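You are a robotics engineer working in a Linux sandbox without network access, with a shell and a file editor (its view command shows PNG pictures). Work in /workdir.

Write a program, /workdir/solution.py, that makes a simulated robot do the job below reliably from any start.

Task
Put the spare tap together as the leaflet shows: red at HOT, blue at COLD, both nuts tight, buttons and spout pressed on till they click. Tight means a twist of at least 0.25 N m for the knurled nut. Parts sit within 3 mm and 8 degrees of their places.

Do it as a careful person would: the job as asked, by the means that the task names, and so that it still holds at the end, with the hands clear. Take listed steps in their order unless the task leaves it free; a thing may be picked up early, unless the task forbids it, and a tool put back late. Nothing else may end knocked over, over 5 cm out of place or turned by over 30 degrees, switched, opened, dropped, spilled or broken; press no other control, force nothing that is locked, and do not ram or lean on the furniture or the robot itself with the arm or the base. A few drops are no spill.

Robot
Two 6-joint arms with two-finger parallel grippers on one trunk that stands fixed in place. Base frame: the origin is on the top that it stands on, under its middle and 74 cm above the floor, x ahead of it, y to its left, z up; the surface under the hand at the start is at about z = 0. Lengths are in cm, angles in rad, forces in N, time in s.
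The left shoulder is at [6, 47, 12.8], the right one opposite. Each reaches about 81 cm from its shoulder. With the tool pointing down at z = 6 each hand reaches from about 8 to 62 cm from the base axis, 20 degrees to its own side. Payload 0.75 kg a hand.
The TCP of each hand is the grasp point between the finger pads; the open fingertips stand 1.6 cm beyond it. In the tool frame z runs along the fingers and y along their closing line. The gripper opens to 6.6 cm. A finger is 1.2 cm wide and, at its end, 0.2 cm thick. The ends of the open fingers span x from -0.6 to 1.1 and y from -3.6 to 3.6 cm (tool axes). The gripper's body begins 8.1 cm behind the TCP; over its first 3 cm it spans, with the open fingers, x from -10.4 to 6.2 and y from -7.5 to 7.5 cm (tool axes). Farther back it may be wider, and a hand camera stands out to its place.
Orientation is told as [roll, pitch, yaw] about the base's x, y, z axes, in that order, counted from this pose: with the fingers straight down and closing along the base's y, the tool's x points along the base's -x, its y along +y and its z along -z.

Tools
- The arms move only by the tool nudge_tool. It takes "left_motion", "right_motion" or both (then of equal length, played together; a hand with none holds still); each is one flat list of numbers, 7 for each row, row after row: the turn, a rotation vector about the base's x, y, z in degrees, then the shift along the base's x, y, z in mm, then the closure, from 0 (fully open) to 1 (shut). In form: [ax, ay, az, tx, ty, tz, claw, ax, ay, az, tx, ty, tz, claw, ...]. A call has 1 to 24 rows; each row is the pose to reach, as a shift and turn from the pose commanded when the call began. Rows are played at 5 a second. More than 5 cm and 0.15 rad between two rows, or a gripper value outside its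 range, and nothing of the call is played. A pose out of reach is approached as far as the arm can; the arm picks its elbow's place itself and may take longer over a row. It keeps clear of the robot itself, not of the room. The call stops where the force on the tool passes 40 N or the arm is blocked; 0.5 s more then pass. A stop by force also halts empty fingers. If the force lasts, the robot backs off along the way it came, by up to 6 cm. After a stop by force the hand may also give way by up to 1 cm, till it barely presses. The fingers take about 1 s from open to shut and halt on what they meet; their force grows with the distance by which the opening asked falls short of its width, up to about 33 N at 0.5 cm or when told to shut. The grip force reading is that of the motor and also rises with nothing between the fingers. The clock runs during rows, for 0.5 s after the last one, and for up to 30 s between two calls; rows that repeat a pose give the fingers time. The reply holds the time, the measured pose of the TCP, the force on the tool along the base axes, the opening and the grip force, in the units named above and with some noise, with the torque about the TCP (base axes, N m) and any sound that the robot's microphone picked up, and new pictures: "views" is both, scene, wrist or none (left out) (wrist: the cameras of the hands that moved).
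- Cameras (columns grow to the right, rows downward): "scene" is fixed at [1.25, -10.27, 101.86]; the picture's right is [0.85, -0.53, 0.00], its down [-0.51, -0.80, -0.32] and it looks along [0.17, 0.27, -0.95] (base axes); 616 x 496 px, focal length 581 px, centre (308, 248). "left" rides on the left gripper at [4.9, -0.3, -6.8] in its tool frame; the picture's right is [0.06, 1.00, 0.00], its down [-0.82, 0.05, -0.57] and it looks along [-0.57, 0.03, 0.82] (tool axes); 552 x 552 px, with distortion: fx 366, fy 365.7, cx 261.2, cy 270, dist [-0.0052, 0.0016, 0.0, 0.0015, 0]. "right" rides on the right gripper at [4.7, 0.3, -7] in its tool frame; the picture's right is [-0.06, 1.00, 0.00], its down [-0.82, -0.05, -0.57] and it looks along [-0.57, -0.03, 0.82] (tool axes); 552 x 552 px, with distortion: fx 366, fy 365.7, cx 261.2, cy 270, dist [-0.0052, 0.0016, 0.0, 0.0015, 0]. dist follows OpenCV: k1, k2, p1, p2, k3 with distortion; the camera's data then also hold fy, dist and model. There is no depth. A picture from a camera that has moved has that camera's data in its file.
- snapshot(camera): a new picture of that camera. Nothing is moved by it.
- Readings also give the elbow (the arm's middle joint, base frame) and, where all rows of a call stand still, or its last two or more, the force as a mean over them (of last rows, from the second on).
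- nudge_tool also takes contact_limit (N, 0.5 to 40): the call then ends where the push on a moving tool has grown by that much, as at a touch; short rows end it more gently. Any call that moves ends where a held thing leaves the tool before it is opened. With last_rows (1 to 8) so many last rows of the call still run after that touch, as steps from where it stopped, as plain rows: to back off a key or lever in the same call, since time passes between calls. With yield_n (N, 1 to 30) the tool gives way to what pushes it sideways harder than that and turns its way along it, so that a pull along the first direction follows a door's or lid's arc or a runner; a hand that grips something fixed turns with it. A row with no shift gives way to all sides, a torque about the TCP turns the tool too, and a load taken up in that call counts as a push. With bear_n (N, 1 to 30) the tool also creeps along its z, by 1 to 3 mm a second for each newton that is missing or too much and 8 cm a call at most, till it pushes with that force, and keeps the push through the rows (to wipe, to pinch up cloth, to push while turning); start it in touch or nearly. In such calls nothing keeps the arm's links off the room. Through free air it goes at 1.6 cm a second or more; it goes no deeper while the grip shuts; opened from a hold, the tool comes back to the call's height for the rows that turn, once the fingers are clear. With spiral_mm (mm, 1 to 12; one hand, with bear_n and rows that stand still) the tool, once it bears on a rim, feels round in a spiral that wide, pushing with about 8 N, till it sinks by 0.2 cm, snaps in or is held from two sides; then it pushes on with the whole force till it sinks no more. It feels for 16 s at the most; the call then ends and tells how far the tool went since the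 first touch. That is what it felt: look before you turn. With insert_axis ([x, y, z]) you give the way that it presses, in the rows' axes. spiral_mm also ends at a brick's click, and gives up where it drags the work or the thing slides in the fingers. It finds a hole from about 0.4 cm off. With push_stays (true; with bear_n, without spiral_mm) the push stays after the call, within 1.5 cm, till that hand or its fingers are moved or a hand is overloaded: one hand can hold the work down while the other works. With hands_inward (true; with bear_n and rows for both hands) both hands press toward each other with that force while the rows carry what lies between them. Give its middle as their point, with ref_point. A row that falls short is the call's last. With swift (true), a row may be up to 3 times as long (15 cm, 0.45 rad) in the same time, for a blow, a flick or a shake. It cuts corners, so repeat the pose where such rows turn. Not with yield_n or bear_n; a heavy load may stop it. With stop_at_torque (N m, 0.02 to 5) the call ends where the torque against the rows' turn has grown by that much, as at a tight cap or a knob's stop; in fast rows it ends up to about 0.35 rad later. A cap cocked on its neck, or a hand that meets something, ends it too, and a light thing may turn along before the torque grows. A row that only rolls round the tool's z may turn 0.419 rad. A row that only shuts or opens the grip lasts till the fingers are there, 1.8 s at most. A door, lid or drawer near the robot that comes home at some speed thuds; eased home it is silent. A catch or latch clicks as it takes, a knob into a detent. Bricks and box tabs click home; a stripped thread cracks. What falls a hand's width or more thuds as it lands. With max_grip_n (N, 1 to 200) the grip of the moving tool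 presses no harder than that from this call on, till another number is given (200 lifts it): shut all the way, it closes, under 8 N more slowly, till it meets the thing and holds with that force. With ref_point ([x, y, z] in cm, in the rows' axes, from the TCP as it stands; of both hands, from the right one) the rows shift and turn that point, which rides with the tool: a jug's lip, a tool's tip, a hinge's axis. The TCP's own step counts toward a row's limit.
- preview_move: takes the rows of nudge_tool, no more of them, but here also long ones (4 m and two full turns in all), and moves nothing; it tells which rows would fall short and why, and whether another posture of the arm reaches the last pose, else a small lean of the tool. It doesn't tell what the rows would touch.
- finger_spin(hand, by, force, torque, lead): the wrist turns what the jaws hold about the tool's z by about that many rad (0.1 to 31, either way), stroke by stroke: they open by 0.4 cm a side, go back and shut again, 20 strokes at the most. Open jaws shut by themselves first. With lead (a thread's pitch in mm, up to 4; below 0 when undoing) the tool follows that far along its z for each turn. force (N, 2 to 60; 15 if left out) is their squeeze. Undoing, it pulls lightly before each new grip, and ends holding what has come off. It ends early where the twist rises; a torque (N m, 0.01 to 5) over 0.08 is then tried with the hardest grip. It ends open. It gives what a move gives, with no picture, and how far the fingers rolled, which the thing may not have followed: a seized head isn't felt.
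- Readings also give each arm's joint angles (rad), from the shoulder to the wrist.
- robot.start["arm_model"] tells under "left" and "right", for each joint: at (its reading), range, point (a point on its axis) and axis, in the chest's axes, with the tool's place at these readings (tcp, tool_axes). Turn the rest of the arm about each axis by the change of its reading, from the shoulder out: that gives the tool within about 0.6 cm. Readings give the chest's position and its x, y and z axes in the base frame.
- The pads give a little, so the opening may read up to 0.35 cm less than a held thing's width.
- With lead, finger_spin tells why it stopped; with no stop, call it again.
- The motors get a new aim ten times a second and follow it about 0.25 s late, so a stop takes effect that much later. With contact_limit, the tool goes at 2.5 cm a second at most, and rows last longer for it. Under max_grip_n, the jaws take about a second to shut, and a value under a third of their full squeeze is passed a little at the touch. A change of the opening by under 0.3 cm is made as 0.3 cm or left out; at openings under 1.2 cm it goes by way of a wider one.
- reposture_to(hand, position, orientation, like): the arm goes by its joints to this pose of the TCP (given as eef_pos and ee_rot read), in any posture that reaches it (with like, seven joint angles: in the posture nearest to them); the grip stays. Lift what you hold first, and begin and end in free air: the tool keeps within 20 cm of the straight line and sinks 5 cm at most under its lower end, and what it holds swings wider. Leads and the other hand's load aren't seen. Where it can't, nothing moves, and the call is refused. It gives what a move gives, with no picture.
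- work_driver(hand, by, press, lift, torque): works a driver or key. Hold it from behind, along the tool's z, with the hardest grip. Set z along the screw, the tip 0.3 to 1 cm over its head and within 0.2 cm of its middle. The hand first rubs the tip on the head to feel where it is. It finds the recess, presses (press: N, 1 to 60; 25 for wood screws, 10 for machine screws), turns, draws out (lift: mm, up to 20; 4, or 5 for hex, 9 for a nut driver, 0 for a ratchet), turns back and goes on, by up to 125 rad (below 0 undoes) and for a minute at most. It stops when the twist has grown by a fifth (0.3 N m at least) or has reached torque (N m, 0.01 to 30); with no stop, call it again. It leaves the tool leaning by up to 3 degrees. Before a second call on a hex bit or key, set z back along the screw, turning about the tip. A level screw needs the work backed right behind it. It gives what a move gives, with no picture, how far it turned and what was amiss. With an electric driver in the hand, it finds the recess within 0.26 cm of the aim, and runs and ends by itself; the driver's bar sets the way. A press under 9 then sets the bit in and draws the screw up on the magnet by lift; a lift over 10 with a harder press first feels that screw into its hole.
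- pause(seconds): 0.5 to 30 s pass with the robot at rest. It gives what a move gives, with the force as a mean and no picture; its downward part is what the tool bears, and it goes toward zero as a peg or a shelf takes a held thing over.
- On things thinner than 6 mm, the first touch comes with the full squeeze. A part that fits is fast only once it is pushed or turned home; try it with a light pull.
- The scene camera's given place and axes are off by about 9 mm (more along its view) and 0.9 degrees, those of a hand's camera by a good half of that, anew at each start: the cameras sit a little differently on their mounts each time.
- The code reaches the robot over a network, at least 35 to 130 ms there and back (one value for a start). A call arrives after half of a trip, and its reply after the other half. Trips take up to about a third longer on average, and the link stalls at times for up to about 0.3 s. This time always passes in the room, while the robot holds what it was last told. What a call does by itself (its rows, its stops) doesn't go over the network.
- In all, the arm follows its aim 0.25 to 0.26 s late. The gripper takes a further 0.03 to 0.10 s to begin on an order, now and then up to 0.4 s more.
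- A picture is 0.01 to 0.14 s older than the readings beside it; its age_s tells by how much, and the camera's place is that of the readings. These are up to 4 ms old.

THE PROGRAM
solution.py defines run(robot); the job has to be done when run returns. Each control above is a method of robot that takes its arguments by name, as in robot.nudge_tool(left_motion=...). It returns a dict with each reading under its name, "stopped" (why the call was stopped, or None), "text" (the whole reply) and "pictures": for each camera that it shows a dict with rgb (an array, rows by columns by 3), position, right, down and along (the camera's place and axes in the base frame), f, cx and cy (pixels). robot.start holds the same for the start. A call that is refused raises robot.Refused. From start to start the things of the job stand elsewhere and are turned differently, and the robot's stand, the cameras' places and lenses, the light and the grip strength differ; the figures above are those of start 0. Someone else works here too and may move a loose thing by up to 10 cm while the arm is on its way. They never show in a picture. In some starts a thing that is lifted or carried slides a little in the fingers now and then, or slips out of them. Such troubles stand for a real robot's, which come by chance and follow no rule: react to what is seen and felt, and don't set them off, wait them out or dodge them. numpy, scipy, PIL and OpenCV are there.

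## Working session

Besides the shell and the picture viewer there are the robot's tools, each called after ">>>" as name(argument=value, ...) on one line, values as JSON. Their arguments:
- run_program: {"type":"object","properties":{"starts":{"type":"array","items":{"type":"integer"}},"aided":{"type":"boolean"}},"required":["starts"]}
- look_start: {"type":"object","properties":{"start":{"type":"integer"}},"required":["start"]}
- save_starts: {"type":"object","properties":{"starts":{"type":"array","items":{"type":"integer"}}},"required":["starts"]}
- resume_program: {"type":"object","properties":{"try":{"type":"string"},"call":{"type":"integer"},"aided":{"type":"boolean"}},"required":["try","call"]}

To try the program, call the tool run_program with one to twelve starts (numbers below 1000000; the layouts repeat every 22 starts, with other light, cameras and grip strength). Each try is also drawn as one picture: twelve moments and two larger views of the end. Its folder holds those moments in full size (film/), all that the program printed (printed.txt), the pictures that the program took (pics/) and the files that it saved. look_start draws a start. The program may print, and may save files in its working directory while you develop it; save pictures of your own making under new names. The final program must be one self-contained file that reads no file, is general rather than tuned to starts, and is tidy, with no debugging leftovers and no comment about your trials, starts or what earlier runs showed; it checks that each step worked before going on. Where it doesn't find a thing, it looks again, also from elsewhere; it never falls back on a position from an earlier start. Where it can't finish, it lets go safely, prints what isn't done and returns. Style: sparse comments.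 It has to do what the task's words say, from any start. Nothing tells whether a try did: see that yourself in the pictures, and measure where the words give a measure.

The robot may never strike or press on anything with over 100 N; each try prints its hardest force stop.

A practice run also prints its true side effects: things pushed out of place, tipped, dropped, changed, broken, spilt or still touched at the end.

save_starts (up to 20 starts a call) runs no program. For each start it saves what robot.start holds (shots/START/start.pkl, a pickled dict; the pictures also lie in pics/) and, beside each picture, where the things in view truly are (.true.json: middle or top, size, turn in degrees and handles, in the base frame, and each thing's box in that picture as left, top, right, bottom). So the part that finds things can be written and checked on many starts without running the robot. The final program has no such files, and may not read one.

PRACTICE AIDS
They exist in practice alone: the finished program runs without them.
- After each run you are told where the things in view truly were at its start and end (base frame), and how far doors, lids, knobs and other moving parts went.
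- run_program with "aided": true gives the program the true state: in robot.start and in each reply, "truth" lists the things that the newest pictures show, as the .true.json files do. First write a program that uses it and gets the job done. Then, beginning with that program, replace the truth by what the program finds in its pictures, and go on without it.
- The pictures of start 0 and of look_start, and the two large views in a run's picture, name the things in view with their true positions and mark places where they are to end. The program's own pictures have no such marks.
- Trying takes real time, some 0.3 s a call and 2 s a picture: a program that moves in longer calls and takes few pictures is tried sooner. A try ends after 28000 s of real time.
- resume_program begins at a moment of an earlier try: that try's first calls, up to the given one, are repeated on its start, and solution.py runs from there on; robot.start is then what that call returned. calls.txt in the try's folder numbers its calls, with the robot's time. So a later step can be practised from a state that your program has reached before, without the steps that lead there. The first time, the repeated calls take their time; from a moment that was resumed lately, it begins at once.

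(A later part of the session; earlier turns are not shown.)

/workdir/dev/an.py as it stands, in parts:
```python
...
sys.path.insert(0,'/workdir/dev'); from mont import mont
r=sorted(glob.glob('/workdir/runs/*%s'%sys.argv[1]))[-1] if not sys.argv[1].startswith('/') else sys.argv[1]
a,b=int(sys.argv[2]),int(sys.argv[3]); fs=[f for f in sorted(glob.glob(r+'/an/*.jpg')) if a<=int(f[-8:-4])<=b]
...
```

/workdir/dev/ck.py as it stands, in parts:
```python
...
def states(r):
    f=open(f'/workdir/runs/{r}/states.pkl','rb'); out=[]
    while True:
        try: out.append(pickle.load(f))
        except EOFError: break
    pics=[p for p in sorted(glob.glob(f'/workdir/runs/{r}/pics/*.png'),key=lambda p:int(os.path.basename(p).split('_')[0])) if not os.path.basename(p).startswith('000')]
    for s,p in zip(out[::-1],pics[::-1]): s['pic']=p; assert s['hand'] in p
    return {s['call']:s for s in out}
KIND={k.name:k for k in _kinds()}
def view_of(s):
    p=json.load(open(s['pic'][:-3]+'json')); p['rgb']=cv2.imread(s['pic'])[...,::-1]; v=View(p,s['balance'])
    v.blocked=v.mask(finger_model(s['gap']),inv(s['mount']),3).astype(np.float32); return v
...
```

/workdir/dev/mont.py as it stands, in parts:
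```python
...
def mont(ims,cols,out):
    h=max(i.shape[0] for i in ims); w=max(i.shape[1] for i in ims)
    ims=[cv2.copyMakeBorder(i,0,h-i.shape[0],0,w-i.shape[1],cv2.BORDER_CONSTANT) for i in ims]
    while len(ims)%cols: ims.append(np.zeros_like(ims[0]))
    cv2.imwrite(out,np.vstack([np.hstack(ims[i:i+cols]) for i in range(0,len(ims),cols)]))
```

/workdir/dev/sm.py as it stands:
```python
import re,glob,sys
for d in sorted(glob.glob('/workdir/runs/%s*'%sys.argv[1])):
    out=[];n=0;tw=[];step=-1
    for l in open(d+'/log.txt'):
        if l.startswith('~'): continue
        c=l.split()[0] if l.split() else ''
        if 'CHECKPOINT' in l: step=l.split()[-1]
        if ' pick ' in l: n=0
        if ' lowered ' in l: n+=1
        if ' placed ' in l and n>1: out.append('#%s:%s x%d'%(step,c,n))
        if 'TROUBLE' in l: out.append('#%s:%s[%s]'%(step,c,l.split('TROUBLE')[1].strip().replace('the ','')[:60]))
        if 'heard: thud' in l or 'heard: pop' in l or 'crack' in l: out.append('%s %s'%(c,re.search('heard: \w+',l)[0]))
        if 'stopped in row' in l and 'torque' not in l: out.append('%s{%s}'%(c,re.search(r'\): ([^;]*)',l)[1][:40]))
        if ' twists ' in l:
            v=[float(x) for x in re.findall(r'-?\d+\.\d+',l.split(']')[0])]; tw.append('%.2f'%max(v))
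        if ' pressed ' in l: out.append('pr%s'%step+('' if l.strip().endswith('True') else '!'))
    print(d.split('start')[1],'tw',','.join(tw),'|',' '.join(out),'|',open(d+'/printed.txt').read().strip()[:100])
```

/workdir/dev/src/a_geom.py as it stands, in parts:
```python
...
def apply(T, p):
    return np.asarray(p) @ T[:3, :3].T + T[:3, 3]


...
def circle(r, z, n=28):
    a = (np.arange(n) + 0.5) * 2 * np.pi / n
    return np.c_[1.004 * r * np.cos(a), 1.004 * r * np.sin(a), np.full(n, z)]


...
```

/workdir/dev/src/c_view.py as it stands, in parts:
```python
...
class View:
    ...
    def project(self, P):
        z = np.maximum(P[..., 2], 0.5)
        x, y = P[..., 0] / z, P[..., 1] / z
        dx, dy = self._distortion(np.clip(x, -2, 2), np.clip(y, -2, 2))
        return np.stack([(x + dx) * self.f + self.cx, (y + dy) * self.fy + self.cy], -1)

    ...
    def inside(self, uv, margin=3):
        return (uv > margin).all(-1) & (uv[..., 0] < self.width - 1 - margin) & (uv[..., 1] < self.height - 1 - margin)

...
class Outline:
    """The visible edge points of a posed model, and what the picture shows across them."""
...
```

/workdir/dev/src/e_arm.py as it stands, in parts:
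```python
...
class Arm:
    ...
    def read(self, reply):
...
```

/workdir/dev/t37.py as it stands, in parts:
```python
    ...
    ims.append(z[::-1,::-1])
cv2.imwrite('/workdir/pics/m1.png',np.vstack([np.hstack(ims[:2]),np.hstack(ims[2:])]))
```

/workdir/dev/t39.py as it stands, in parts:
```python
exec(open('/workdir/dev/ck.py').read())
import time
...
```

```bash
cd /workdir; sed -i "s/re.search('heard/re.search(r'heard/" dev/sm.py; p() { echo "== $1"; awk -v a=$2 -v b=$3 '$1!="~" && $1>=a && $1<=b' runs/$1/log.txt | sed 's/  */ /g' | cut -c1-150; }; p 034_start112 135 250; p 034_start113 56 200; p 034_start119 36 165
```

```text
== 034_start112
 136 held True [ 0.4 -0.02 -0.43 -0.46 0.46 -0.05] 3.9 q 0.85
 139 held True [ 0.55 -0.05 -0.62 -0.6 0.45 -0.14] 3.9 q 0.90
 143 entry nut [ 0.02 0.04 56.46 -0.25 -0.23 -0.19]
 159 lowered nut [ 2.82 0.56 10.17 -0.13 -1.12 0.26] [-3. -5.8 17.2]
 160 held True [ 0.65 -0.04 -0.77 -0.53 0.56 -0.21] 3.9 q 0.86
 163 held True [ 0.76 -0.02 -0.91 -0.48 0.72 -0.36] 3.9 q 0.91
 171 entry nut [-0.03 0.19 16.97 0.23 0.96 0.27]
 174 lowered nut [ 1.25 -0.18 4.78 0.1 0.04 0.29] [ 0.2 1.5 11. ]
 175 held True [ 0.93 0.01 -1.14 -0.68 5.34 -0.44] 3.9 q 0.92
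 178 held True [ 1. 0.03 -1.31 -0.78 6.64 -0.53] 3.9 q 0.91
 182 entry nut [ 1.18 0.13 11.29 0.32 -0.25 0.17]
 186 lowered nut [ 2.83 -0.23 10.76 -0.31 -0.93 0.09] [-6.3 -7. 17.7]
 187 held True [ 0.98 0.04 -1.37 -0.86 6.89 -0.76] 3.9 q 0.90
 190 held True [ 1.01 0.03 -1.43 -0.87 7. -0.85] 3.9 q 0.91
 199 entry nut [-1.35 -0.39 15.45 0.12 -0.31 -0.19]
 206 lowered nut [ 1.66 0.06 3.77 0.15 -1.46 -0.25] [-6.7 -9.4 13.4]
 207 refind best 69 q 0.91 plain 17 q 0.42
 207 held True [ 1.37 0.03 -2.52 -1.08 17.63 -0.77] 3.9 q 0.91
 210 held True [ 1.38 0.03 -2.57 -1.03 17.72 -0.67] 3.9 q 0.90
 212 entry nut [ 2.1 0.1 57.11 0.03 -0.13 0.15]
 226 lowered nut [ 2.71 0.12 11.36 0.3 -1.01 -0.37] [-6.1 -7.3 14.3]
 227 held True [ 1.42 0.07 -2.61 -1.02 17.84 -0.66] 3.9 q 0.86
 230 held True [ 1.44 0.08 -2.65 -1.06 17.87 -0.75] 3.9 q 0.88
 233 entry nut [-2.01 0.25 17.13 0.04 -0.83 -0.1 ]
 240 lowered nut [-1.53 0.18 0.83 0.06 -0.62 -0.12] [-5.1 -6.9 14.8]
 241 held True [ 1.37 0.1 -2.58 -1.02 18.64 -0.61] 3.9 q 0.93
 246 placed nut True [-0.21 -0.14 -0.05 0.02 -0.42 0.01]
== 034_start113
 70 pick red cartridge left [ 1.03 -1.86 -1.49 0.61 -0.1 -0.06] [ 1.8 -2.4 1.2]
 71 gap 0.68 33.2
 75 refind best 26 q 0.80 plain 22 q 0.67
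 75 held True [ 0.72 0.02 1.68 0.21 0.49 -0.73] 0.68 q 0.67
 78 refind best 27 q 0.80 plain 26 q 0.71
 78 held True [ 0.72 0.1 1.64 -0.26 0.43 0.08] 0.68 q 0.71
 84 entry red cartridge [ 0.09 0.01 19.87 0.59 0.16 -0.22]
 88 lowered red cartridge [-2.05 -0.29 12.94 0.06 0.71 -0.34] [-0.6 5.2 15.8]
 89 refind best 26 q 0.80 plain 25 q 0.71
 89 held True [ 0.76 0.13 1.51 -0.52 0.19 0.02] 0.68 q 0.71
 92 refind best 24 q 0.77 plain 24 q 0.70
 92 held True [ 0.78 0.1 1.47 -0.53 0.11 0.23] 0.68 q 0.70
 101 entry red cartridge [-0.34 0.29 18.42 -0.67 0.29 -0.03]
 109 lowered red cartridge [-1.71 -0.64 -2.49 -0.41 0.98 -0.19] [ 0.4 4. 15.8]
 110 refind best 19 q 0.70 plain 11 q 0.58
 110 held True [ 3.13 -0.08 -4.66 -0.8 -0.19 0.2 ] 0.68 q 0.70
 113 refind best 25 q 0.70 plain 26 q 0.72
 113 held True [ 3.06 -0.07 -4.8 -0.85 -0.59 0.97] 0.68 q 0.72
 118 entry red cartridge [ 1.07 0.18 10. -0.03 -0.7 -0.07]
 121 lowered red cartridge [ 0.46 -0.31 4.44 0.11 0.26 -0.12] [0.3 0.7 9.2]
 122 refind best 27 q 0.77 plain 28 q 0.76
 122 held True [ 2.81 -0.07 -4.5 -0.46 -0.9 0.59] 0.68 q 0.76
 125 refind best 23 q 0.71 plain 21 q 0.66
 125 held True [ 2.83 0. -4.57 -0.62 -0.92 0.44] 0.68 q 0.66
 134 entry red cartridge [-0.11 -0.74 8.87 0.88 0.27 -0.46]
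 137 lowered red cartridge [-0.47 -0.44 4.19 0.68 0.56 0.1 ] [-1.6 9.9 13.7]
 138 refind best 24 q 0.72 plain 25 q 0.73
 138 held True [ 2.8 -0.03 -4.5 -0.84 -1.73 0.7 ] 0.68 q 0.73
 141 refind best 20 q 0.69 plain 18 q 0.60
 141 held True [ 3.34 0.01 -4.74 -0.73 -0.68 0.77] 0.68 q 0.60
 150 entry red cartridge [ 1.36 0.79 11.52 -0.86 0.07 0.25]
 156 lowered red cartridge [-0.35 -1.01 4.31 -0.42 1.13 0.56] [-1. 3.6 19.2]
 157 refind best 24 q 0.70 plain 25 q 0.70
 157 held True [ 3.34 -0.06 -5.19 -0.75 -0.64 0.21] 0.68 q 0.70
 160 refind best 23 q 0.73 plain 25 q 0.70
 160 held True [ 3.29 -0.06 -5.23 -0.56 -0.79 0.6 ] 0.68 q 0.70
 169 entry red cartridge [-1.55 -0.77 8.89 0.57 0.28 -0.16]
 171 lowered red cartridge [-1.81 -0.56 5.17 0.68 0.68 0.47] [-2.8 9.4 15.5]
 172 refind best 19 q 0.67 plain 14 q 0.53
 172 held True [ 3.98 -0.02 -4.89 -0.85 -0.85 0.14] 0.68 q 0.53
 173 TROUBLE the red cartridge does not go on 
 176 refind best 29 q 0.85 plain 25 q 0.80
 176 held True [ 3.18 -0.05 -4.99 -0.6 -2.98 0.21] 0.68 q 0.80
 189 plan red cartridge [11.91 -3.09 3.13] 13 28 cost 0.5 ('left', 0, array([39.92, 10.18, 4.48]), 0, True, False)
 195 pick red cartridge left [ 0.13 0.13 0.89 -0.07 0.37 -0.25] [ 0.5 -2.8 2.8]
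 196 gap 0.68 32.9
 200 held True [-0.32 0.05 -1.64 -0.27 -0.12 -0.33] 0.68 q 0.85
== 034_start119
 36 new handle [20.54 32.51 1.05] yaw 72 tilt 0 q 0.79 trust 0.64
 36 new cover [48.95 49.6 1.65] yaw 21 tilt 0 q 0.91 trust 0.64
 36 new handle [34.16 44.78 1.05] yaw 10 tilt 0 q 0.95 trust 0.74
 36 new blue button [20.35 26.96 0.59] yaw 0 tilt 0 q 0.90 trust 0.67
 36 CHECKPOINT 0
 36 plan red cartridge [ 30.1 -12.39 3.13] 32 28 cost 3.2 ('left', 16, array([40.33, 19.96, 4.5 ]), 0, True, False)
 48 pick red cartridge left [-0.47 0.26 1.07 -0.29 -0.09 0.08] [-5.2 11.1 -1.3]
 49 gap 0.67 32.0
 54 held True [ 0.42 -0.07 -0.98 0. -0.03 -0.33] 0.67 q 0.89
 57 refind best 22 q 0.74 plain 25 q 0.75
 57 held True [ 0.51 -0.11 -0.97 0. 0.2 -0.61] 0.67 q 0.75
 61 entry red cartridge [-0.15 0.25 20.09 0.44 0.27 -0.23]
 67 lowered red cartridge [ 0.19 -0.04 2.85 0.41 -0.02 0.38] [ 1.4 -2.8 16.7]
 68 held True [ 0.49 -0.18 -0.94 0.21 0.12 -0.57] 0.67 q 0.79
 71 refind best 18 q 0.72 plain 19 q 0.72
 71 held True [ 0.53 -0.15 -1.01 0.14 0.11 -0.86] 0.67 q 0.72
 75 entry red cartridge [-0. 0.23 7.85 0.43 -0.69 -0.07]
 79 lowered red cartridge [-0.39 0.66 2.72 0.6 -0.02 0.07] [-1.7 -0.7 20.1]
 80 refind best 18 q 0.75 plain 18 q 0.76
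 80 held True [ 0.55 -0.14 -1.11 0.53 0.15 -0.78] 0.69 q 0.76
 83 refind best 22 q 0.78 plain 21 q 0.74
 83 held True [ 0.62 -0.18 -1.16 0.64 0.27 -0.91] 0.69 q 0.74
 91 entry red cartridge [ 0.93 -0.09 8.25 -1.47 0.46 0.39]
 92 lowered red cartridge [ 0.36 0.5 3.35 -0.6 0.31 0.31] [-0.4 -0.4 14. ]
 93 refind best 17 q 0.74 plain 17 q 0.72
 93 held True [ 0.68 -0.24 -1.14 1.09 1.2 -1.13] 0.69 q 0.72
 96 refind best 20 q 0.73 plain 20 q 0.72
 96 held True [ 0.71 -0.16 -1.18 0.88 1.31 -1.14] 0.69 q 0.72
 99 entry red cartridge [-0.69 -0.19 8.37 0.47 -0.05 0.06]
 102 lowered red cartridge [ 0.35 0.51 3.07 0.86 -0.09 -0.39] [-4.5 0.6 18.3]
 103 refind best 19 q 0.81 plain 19 q 0.77
 103 held True [ 0.69 -0.26 -1.2 1.4 1.43 -1.38] 0.69 q 0.77
 106 refind best 23 q 0.77 plain 22 q 0.77
 106 held True [ 0.74 -0.13 -1.29 1.18 1.57 -1.31] 0.69 q 0.77
 112 entry red cartridge [ 1.61 -0.11 8.26 -0.69 0.53 0.05]
 114 lowered red cartridge [ 1.51 0.14 3.37 -0.19 0.53 0.03] [-3.7 0.9 16.5]
 115 refind best 19 q 0.79 plain 17 q 0.73
 115 held True [ 0.82 -0.12 -1.24 1.2 3.36 -1.31] 0.69 q 0.73
 118 held True [ 0.85 -0.11 -1.21 1.13 3.57 -1.5 ] 0.69 q 0.78
 127 entry red cartridge [-0.93 -0.64 9.14 -0. -0.54 -0.01]
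 131 lowered red cartridge [-0.38 0.57 2.97 0.47 -0.36 0.01] [-6. -2. 19.5]
 132 refind best 21 q 0.82 plain 19 q 0.74
 132 held True [ 0.88 -0.16 -1.29 1.7 3.62 -1.72] 0.69 q 0.74
 133 TROUBLE the red cartridge does not go on 
 136 held True [ 1.04 -0.08 -0.96 0.56 3.52 -1.35] 0.67 q 0.93
 145 plan red cartridge [12.21 1.42 3.13] 20 28 cost 0.3 ('left', 0, array([40.3 , 19.96, 4.48]), 0, True, False)
 152 pick red cartridge left [-0.2 -0.05 1.11 -0.26 -0.17 -0.02] [-0.1 1.1 1.5]
 153 gap 0.67 31.9
 157 held True [ 0.26 0.03 -1.92 0.21 -0.29 -0.21] 0.67 q 0.85
 160 held True [ 0.36 0.04 -2.17 0.18 -0.2 -0.26] 0.67 q 0.82
 165 entry red cartridge [-0.07 0.01 20.63 0.45 0.38 -0.35]
```

```bash
cd /workdir; cat > dev/zm.py <<'E'
# usage: zm.py RUN:CALL ... [size]  zoomed raw crops round the held part with the model's outline
exec(open('/workdir/dev/ck.py').read())
ims=[]; H=int(os.environ.get('H',140))
for a in sys.argv[1:]:
    r,c=a.split(':'); r=os.path.basename(glob.glob('/workdir/runs/*%s'%r.replace('_','_start'))[0]); s=states(r)[int(c)]; v=view_of(s)
    h=[(n,T) for n,T,seen,p in s['things'] if p=='Arm']
    im=np.ascontiguousarray((255*(np.clip(v.rgb[...,::-1],0,255)/255.)**.6).astype('uint8'))
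    uv=v.project(apply(h[0][1],KIND[h[0][0]].model.centre)).astype(int) if h else np.array([276,230]); a0=np.clip(uv-H,0,552-2*H); k=550/(2*H)
    z=cv2.resize(im[a0[1]:a0[1]+2*H,a0[0]:a0[0]+2*H],(550,550),interpolation=cv2.INTER_CUBIC)
    B=[(KIND[n].model,T) for n,T,_,_ in s['things']]
    for i,(m,T) in enumerate(B):
        if v.inside(v.project(apply(T,m.corners))).any():
            for p in Outline(v,m,T,B[:i]+B[i+1:],1).uv: cv2.circle(z,tuple(((p-a0+.5)*k).astype(int).tolist()),1,(0,255,0) if s['things'][i][3]=='Arm' else (255,0,255),-1)
    z=z[::-1,::-1].copy(); cv2.putText(z,a,(4,18),0,.6,(0,255,255),2); ims.append(z)
mont(ims,3,'/workdir/pics/m1.png')
E
python dev/zm.py 034_113:78 034_113:110 034_113:122 034_119:57 034_119:68 034_119:115
```

```text
(no output)
```

View /workdir/pics/m1.png

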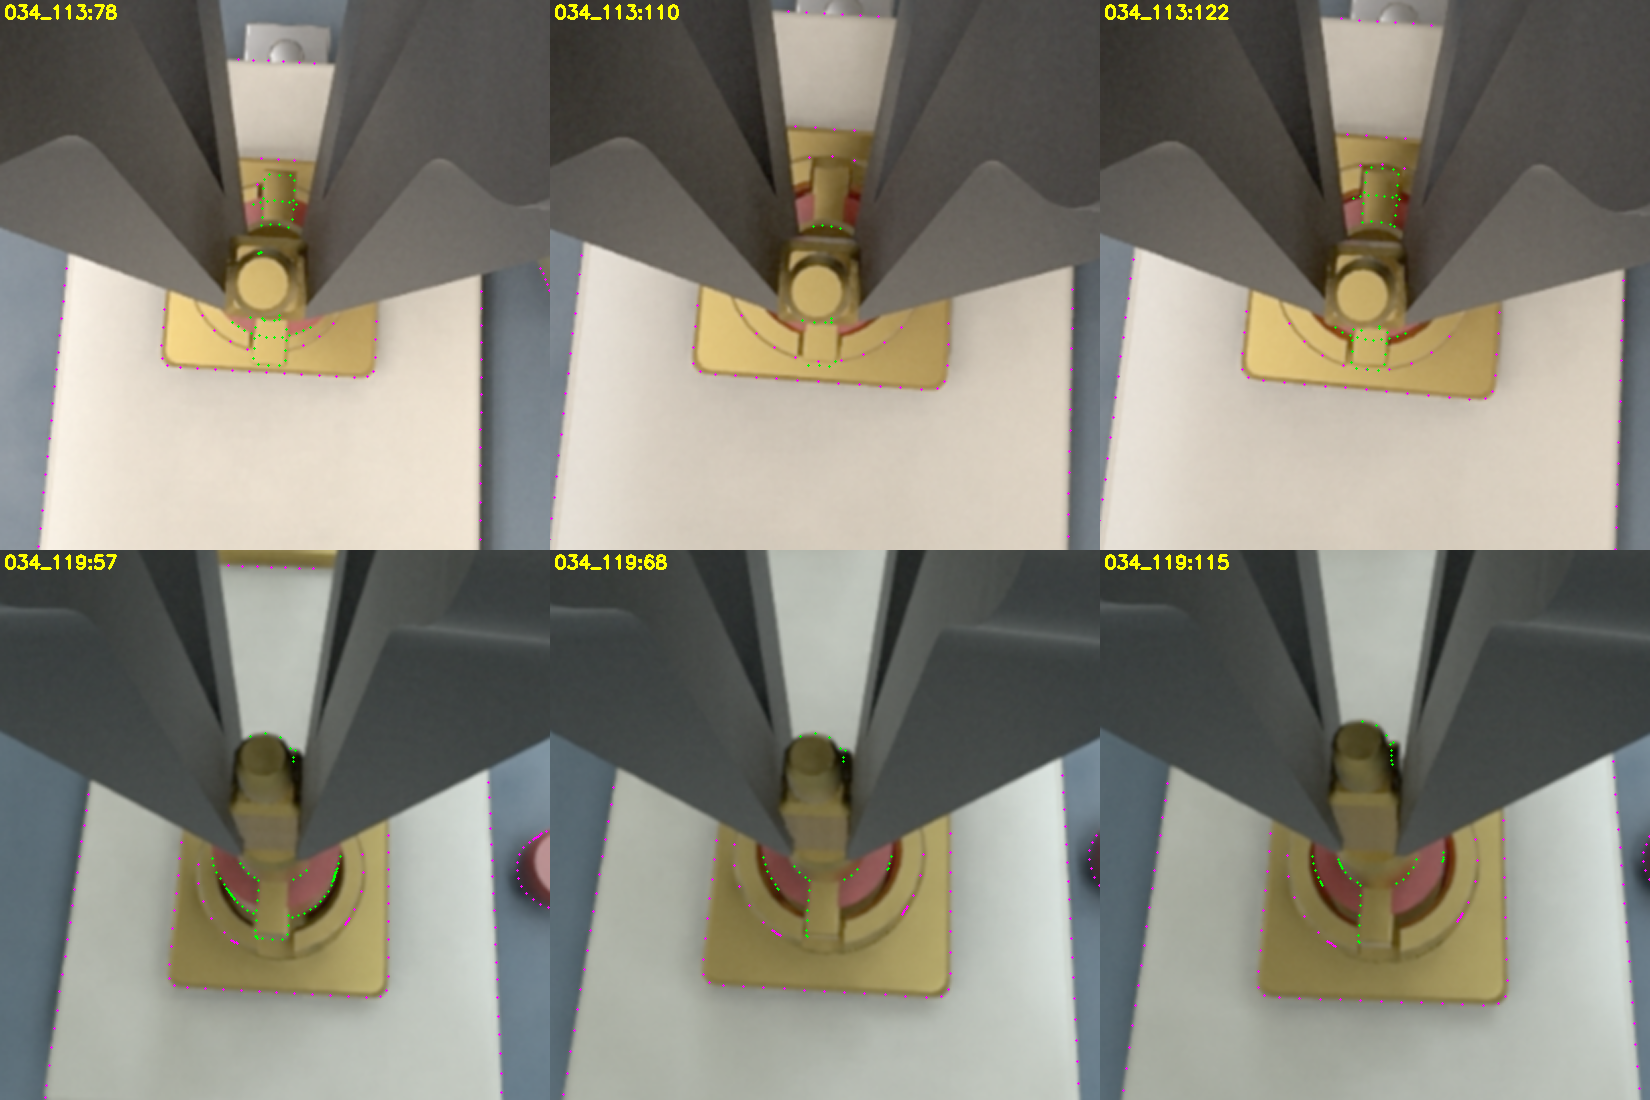

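```bash
cd /workdir; p() { echo "== $1"; awk -v a=$2 -v b=$3 '$1=="~" && $2>=a && $2<=b' runs/$1/log.txt | grep "lower" | sed 's/  */ /g' | cut -c1-150; }; p 034_start112 143 240; awk '$1!="~" && $1>=490 && $1<=540' runs/034_start117/log.txt | sed 's/  */ /g' | cut -c1-150; python dev/zm.py 034_112:163 034_112:175 034_112:187 034_112:207 034_112:227 034_112:241
```

```text
== 034_start112
~ 144 right lower 0.40 of 5.65 [0.1 0.16 5.31] F [-3.3 -4.6 -1.4] gap 3.9
~ 145 right lower 0.80 of 5.65 [0.14 0.26 5.15] F [0.9 1. 2.7] gap 3.9
~ 146 right lower 1.20 of 5.65 [0.07 0.16 4.53] F [1.7 0.6 1.9] gap 3.9
~ 147 right lower 1.60 of 5.65 [0.08 0.2 4.25] F [1. 0.8 1.2] gap 3.9
~ 148 right lower 2.00 of 5.65 [0.12 0.27 3.97] F [ 1.1 -0.2 1.5] gap 3.9
~ 149 right lower 2.40 of 5.65 [0.11 0.27 3.59] F [ 1.4 -0.5 1.5] gap 3.9
~ 150 right lower 2.80 of 5.65 [0.06 0.23 2.89] F [-1.2 -1.8 0.1] gap 3.9
~ 151 right lower 3.20 of 5.65 [0.03 0.22 2.54] F [1.5 0.1 0.8] gap 3.9
~ 152 right lower 3.60 of 5.65 [0.03 0.2 2.23] F [1.6 1.2 2. ] gap 3.9
~ 153 right lower 4.00 of 5.65 [0. 0.19 1.95] F [0.4 0.8 0.6] gap 3.9
~ 154 right lower 4.40 of 5.65 [0.01 0.16 1.46] F [-0.6 0.4 1.4] gap 3.9
~ 155 right lower 4.80 of 5.65 [0.03 0.25 1.1 ] F [-0.6 -1.9 3.5] gap 3.9
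~ 156 right lower 5.20 of 5.65 [0.04 0.26 1.09] F [-1. -3.5 10.4] gap 3.9
~ 157 right lower 5.45 of 5.65 [0.05 0.26 1.08] F [-4. -6.9 10.9] gap 3.9
~ 158 right lower 5.70 of 5.65 [0.05 0.25 1.07] F [-4.5 -6.6 11.8] gap 3.9
~ 159 right lower 5.95 of 5.65 [0.07 0.24 1.02] F [-3. -5.8 17.2] gap 3.9
~ 172 right lower 0.40 of 1.70 [0.06 0.12 1.4 ] F [0.2 1.9 1.2] gap 3.9
~ 173 right lower 0.80 of 1.70 [0.06 0.12 1.06] F [0.8 1.8 1.8] gap 3.9
~ 174 right lower 1.20 of 1.70 [0.08 0.1 0.48] F [ 0.2 1.5 11. ] gap 3.9
~ 183 right lower 0.40 of 1.13 [0.08 0.09 1.08] F [-1.1 -1.6 8.4] gap 3.9
~ 184 right lower 0.65 of 1.13 [0.07 0.1 1.07] F [-5.2 -7.6 7.8] gap 3.9
~ 185 right lower 1.05 of 1.13 [0.07 0.11 1.07] F [-6.2 -7.6 11. ] gap 3.9
~ 186 right lower 1.30 of 1.13 [0.08 0.13 1.08] F [-6.3 -7. 17.7] gap 3.9
~ 200 right lower 0.40 of 1.55 [-0.02 -0.02 1.26] F [-1.2 -1.6 0.5] gap 3.9
~ 201 right lower 0.80 of 1.55 [0.06 0.07 0.98] F [-0.2 0.6 2.8] gap 3.9
~ 202 right lower 1.20 of 1.55 [0.07 0.08 0.72] F [-1.5 -2.8 8. ] gap 3.9
~ 203 right lower 1.60 of 1.55 [0.09 0.12 0.58] F [-1.6 -3.8 10. ] gap 3.9
~ 204 right lower 1.85 of 1.55 [0.08 0.15 0.51] F [-4.1 -3.6 11.4] gap 3.9
~ 205 right lower 2.10 of 1.55 [0.09 0.17 0.49] F [-3.9 -4.8 11.4] gap 3.9
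~ 206 right lower 2.35 of 1.55 [0.11 0.18 0.38] F [-6.7 -9.4 13.4] gap 3.9
~ 213 right lower 0.40 of 5.71 [-0.08 0.09 5.41] F [0.7 0.3 0.8] gap 3.9
~ 214 right lower 0.80 of 5.71 [-0.04 0.1 5.25] F [0.7 0.3 1.7] gap 3.9
~ 215 right lower 1.20 of 5.71 [-0.12 0.07 4.83] F [0.2 0.5 1.6] gap 3.9
~ 216 right lower 1.60 of 5.71 [-0.11 0.03 4.41] F [0.8 1.4 2.3] gap 3.9
~ 217 right lower 2.00 of 5.71 [-0.15 0. 3.98] F [ 1.7 -0.1 2. ] gap 3.9
~ 218 right lower 2.40 of 5.71 [-0.11 0.03 3.58] F [0.7 0.8 1.1] gap 3.9
~ 219 right lower 2.80 of 5.71 [-0.17 -0.03 3.13] F [-0.3 1.5 1.7] gap 3.9
~ 220 right lower 3.20 of 5.71 [-0.08 0.03 2.71] F [-0.8 0.3 1.7] gap 3.9
~ 221 right lower 3.60 of 5.71 [-0.05 0.05 2.41] F [0.3 1.9 1.5] gap 3.9
~ 222 right lower 4.00 of 5.71 [-0.05 -0.06 1.99] F [ 0.1 -0.3 2. ] gap 3.9
~ 223 right lower 4.40 of 5.71 [-0.03 -0.06 1.61] F [ 0.3 -0.1 1.8] gap 3.9
~ 224 right lower 4.80 of 5.71 [-0.03 -0.07 1.29] F [0.6 0.5 1.5] gap 3.9
~ 225 right lower 5.20 of 5.71 [0.02 0. 1.11] F [-2.1 -2.6 7. ] gap 3.9
~ 226 right lower 5.60 of 5.71 [0.02 0.06 1.13] F [-6.1 -7.3 14.3] gap 3.9
~ 234 right lower 0.40 of 1.71 [-0.08 -0.07 1.6 ] F [ 0.2 -0.6 0.6] gap 3.9
~ 235 right lower 0.80 of 1.71 [-0.09 -0.06 1.29] F [0.2 1.6 0.8] gap 3.9
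~ 236 right lower 1.20 of 1.71 [-0.07 -0.08 0.8 ] F [0.9 0.7 0.4] gap 3.9
~ 237 right lower 1.60 of 1.71 [-0.03 -0.03 0.63] F [-2.4 -4. 3.2] gap 3.9
~ 238 right lower 2.00 of 1.71 [0. 0.01 0.1 ] F [-0.9 -1.6 2.4] gap 3.9
~ 239 right lower 2.40 of 1.71 [0. 0.01 0.09] F [-3.6 -6.5 11.3] gap 3.9
~ 240 right lower 2.65 of 1.71 [-0. 0.01 0.08] F [-5.1 -6.9 14.8] gap 3.9
 492 held True [ 0.31 -0.03 -0.73 0.06 0.15 0.05] 4.36 q 0.98
 495 held True [ 0.38 -0.02 -0.8 0.08 0.23 0.04] 4.36 q 0.94
 497 entry handle [-0.31 0. 32.97 0.45 0.01 0.08]
 501 lowered handle [ 0.47 -0.2 20.64 0.32 -0.27 0.14] [-0.2 1.4 11.9]
 502 held True [ 0.4 -0.02 -0.84 0.08 0.25 0.05] 4.36 q 0.93
 505 held True [ 0.41 -0.03 -0.85 0.09 0.26 0.05] 4.36 q 0.94
 510 entry handle [ 0.03 -0.23 22.11 0.51 0.72 -0.24]
 511 lowered handle [ 1.2 -0.49 21.31 0.17 0.32 -0.26] [-0.1 -1.9 15.1]
 512 held True [ 0.42 -0.04 -0.86 0.1 0.28 0.05] 4.36 q 0.93
 515 held True [ 0.42 -0.04 -0.87 0.14 0.29 0.05] 4.36 q 0.94
 518 entry handle [ 0.12 -1.07 25.2 0.39 0.47 -0.08]
 520 lowered handle [ 0.78 -0.53 20.79 0.27 0.25 0.3 ] [ 1.2 -0.1 14. ]
 521 held True [ 0.43 -0.04 -0.88 0.11 0.32 0.05] 4.36 q 0.93
 524 held True [ 0.43 -0.03 -0.88 0.11 0.32 0.04] 4.36 q 0.94
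 524 entry handle [-0.02 1.27 26.44 0.06 0.06 0.09]
 531 lowered handle [ 0.12 0.66 1.23 -0.29 -0.21 0.03] [-0.3 -1.4 15.2]
 532 held True [ 0.43 -0.05 -0.87 0.19 0.34 0.06] 4.36 q 0.96
 537 placed handle True [-0.01 0.11 0.14 -0.16 0.04 -0.07]
 537 CHECKPOINT 7
 537 plan handle [-0.65 17.72 1.05] 18 40 cost 4.3 ('left', 16, array([30.58, -9.82, 7.69]), 0, True, False)
```

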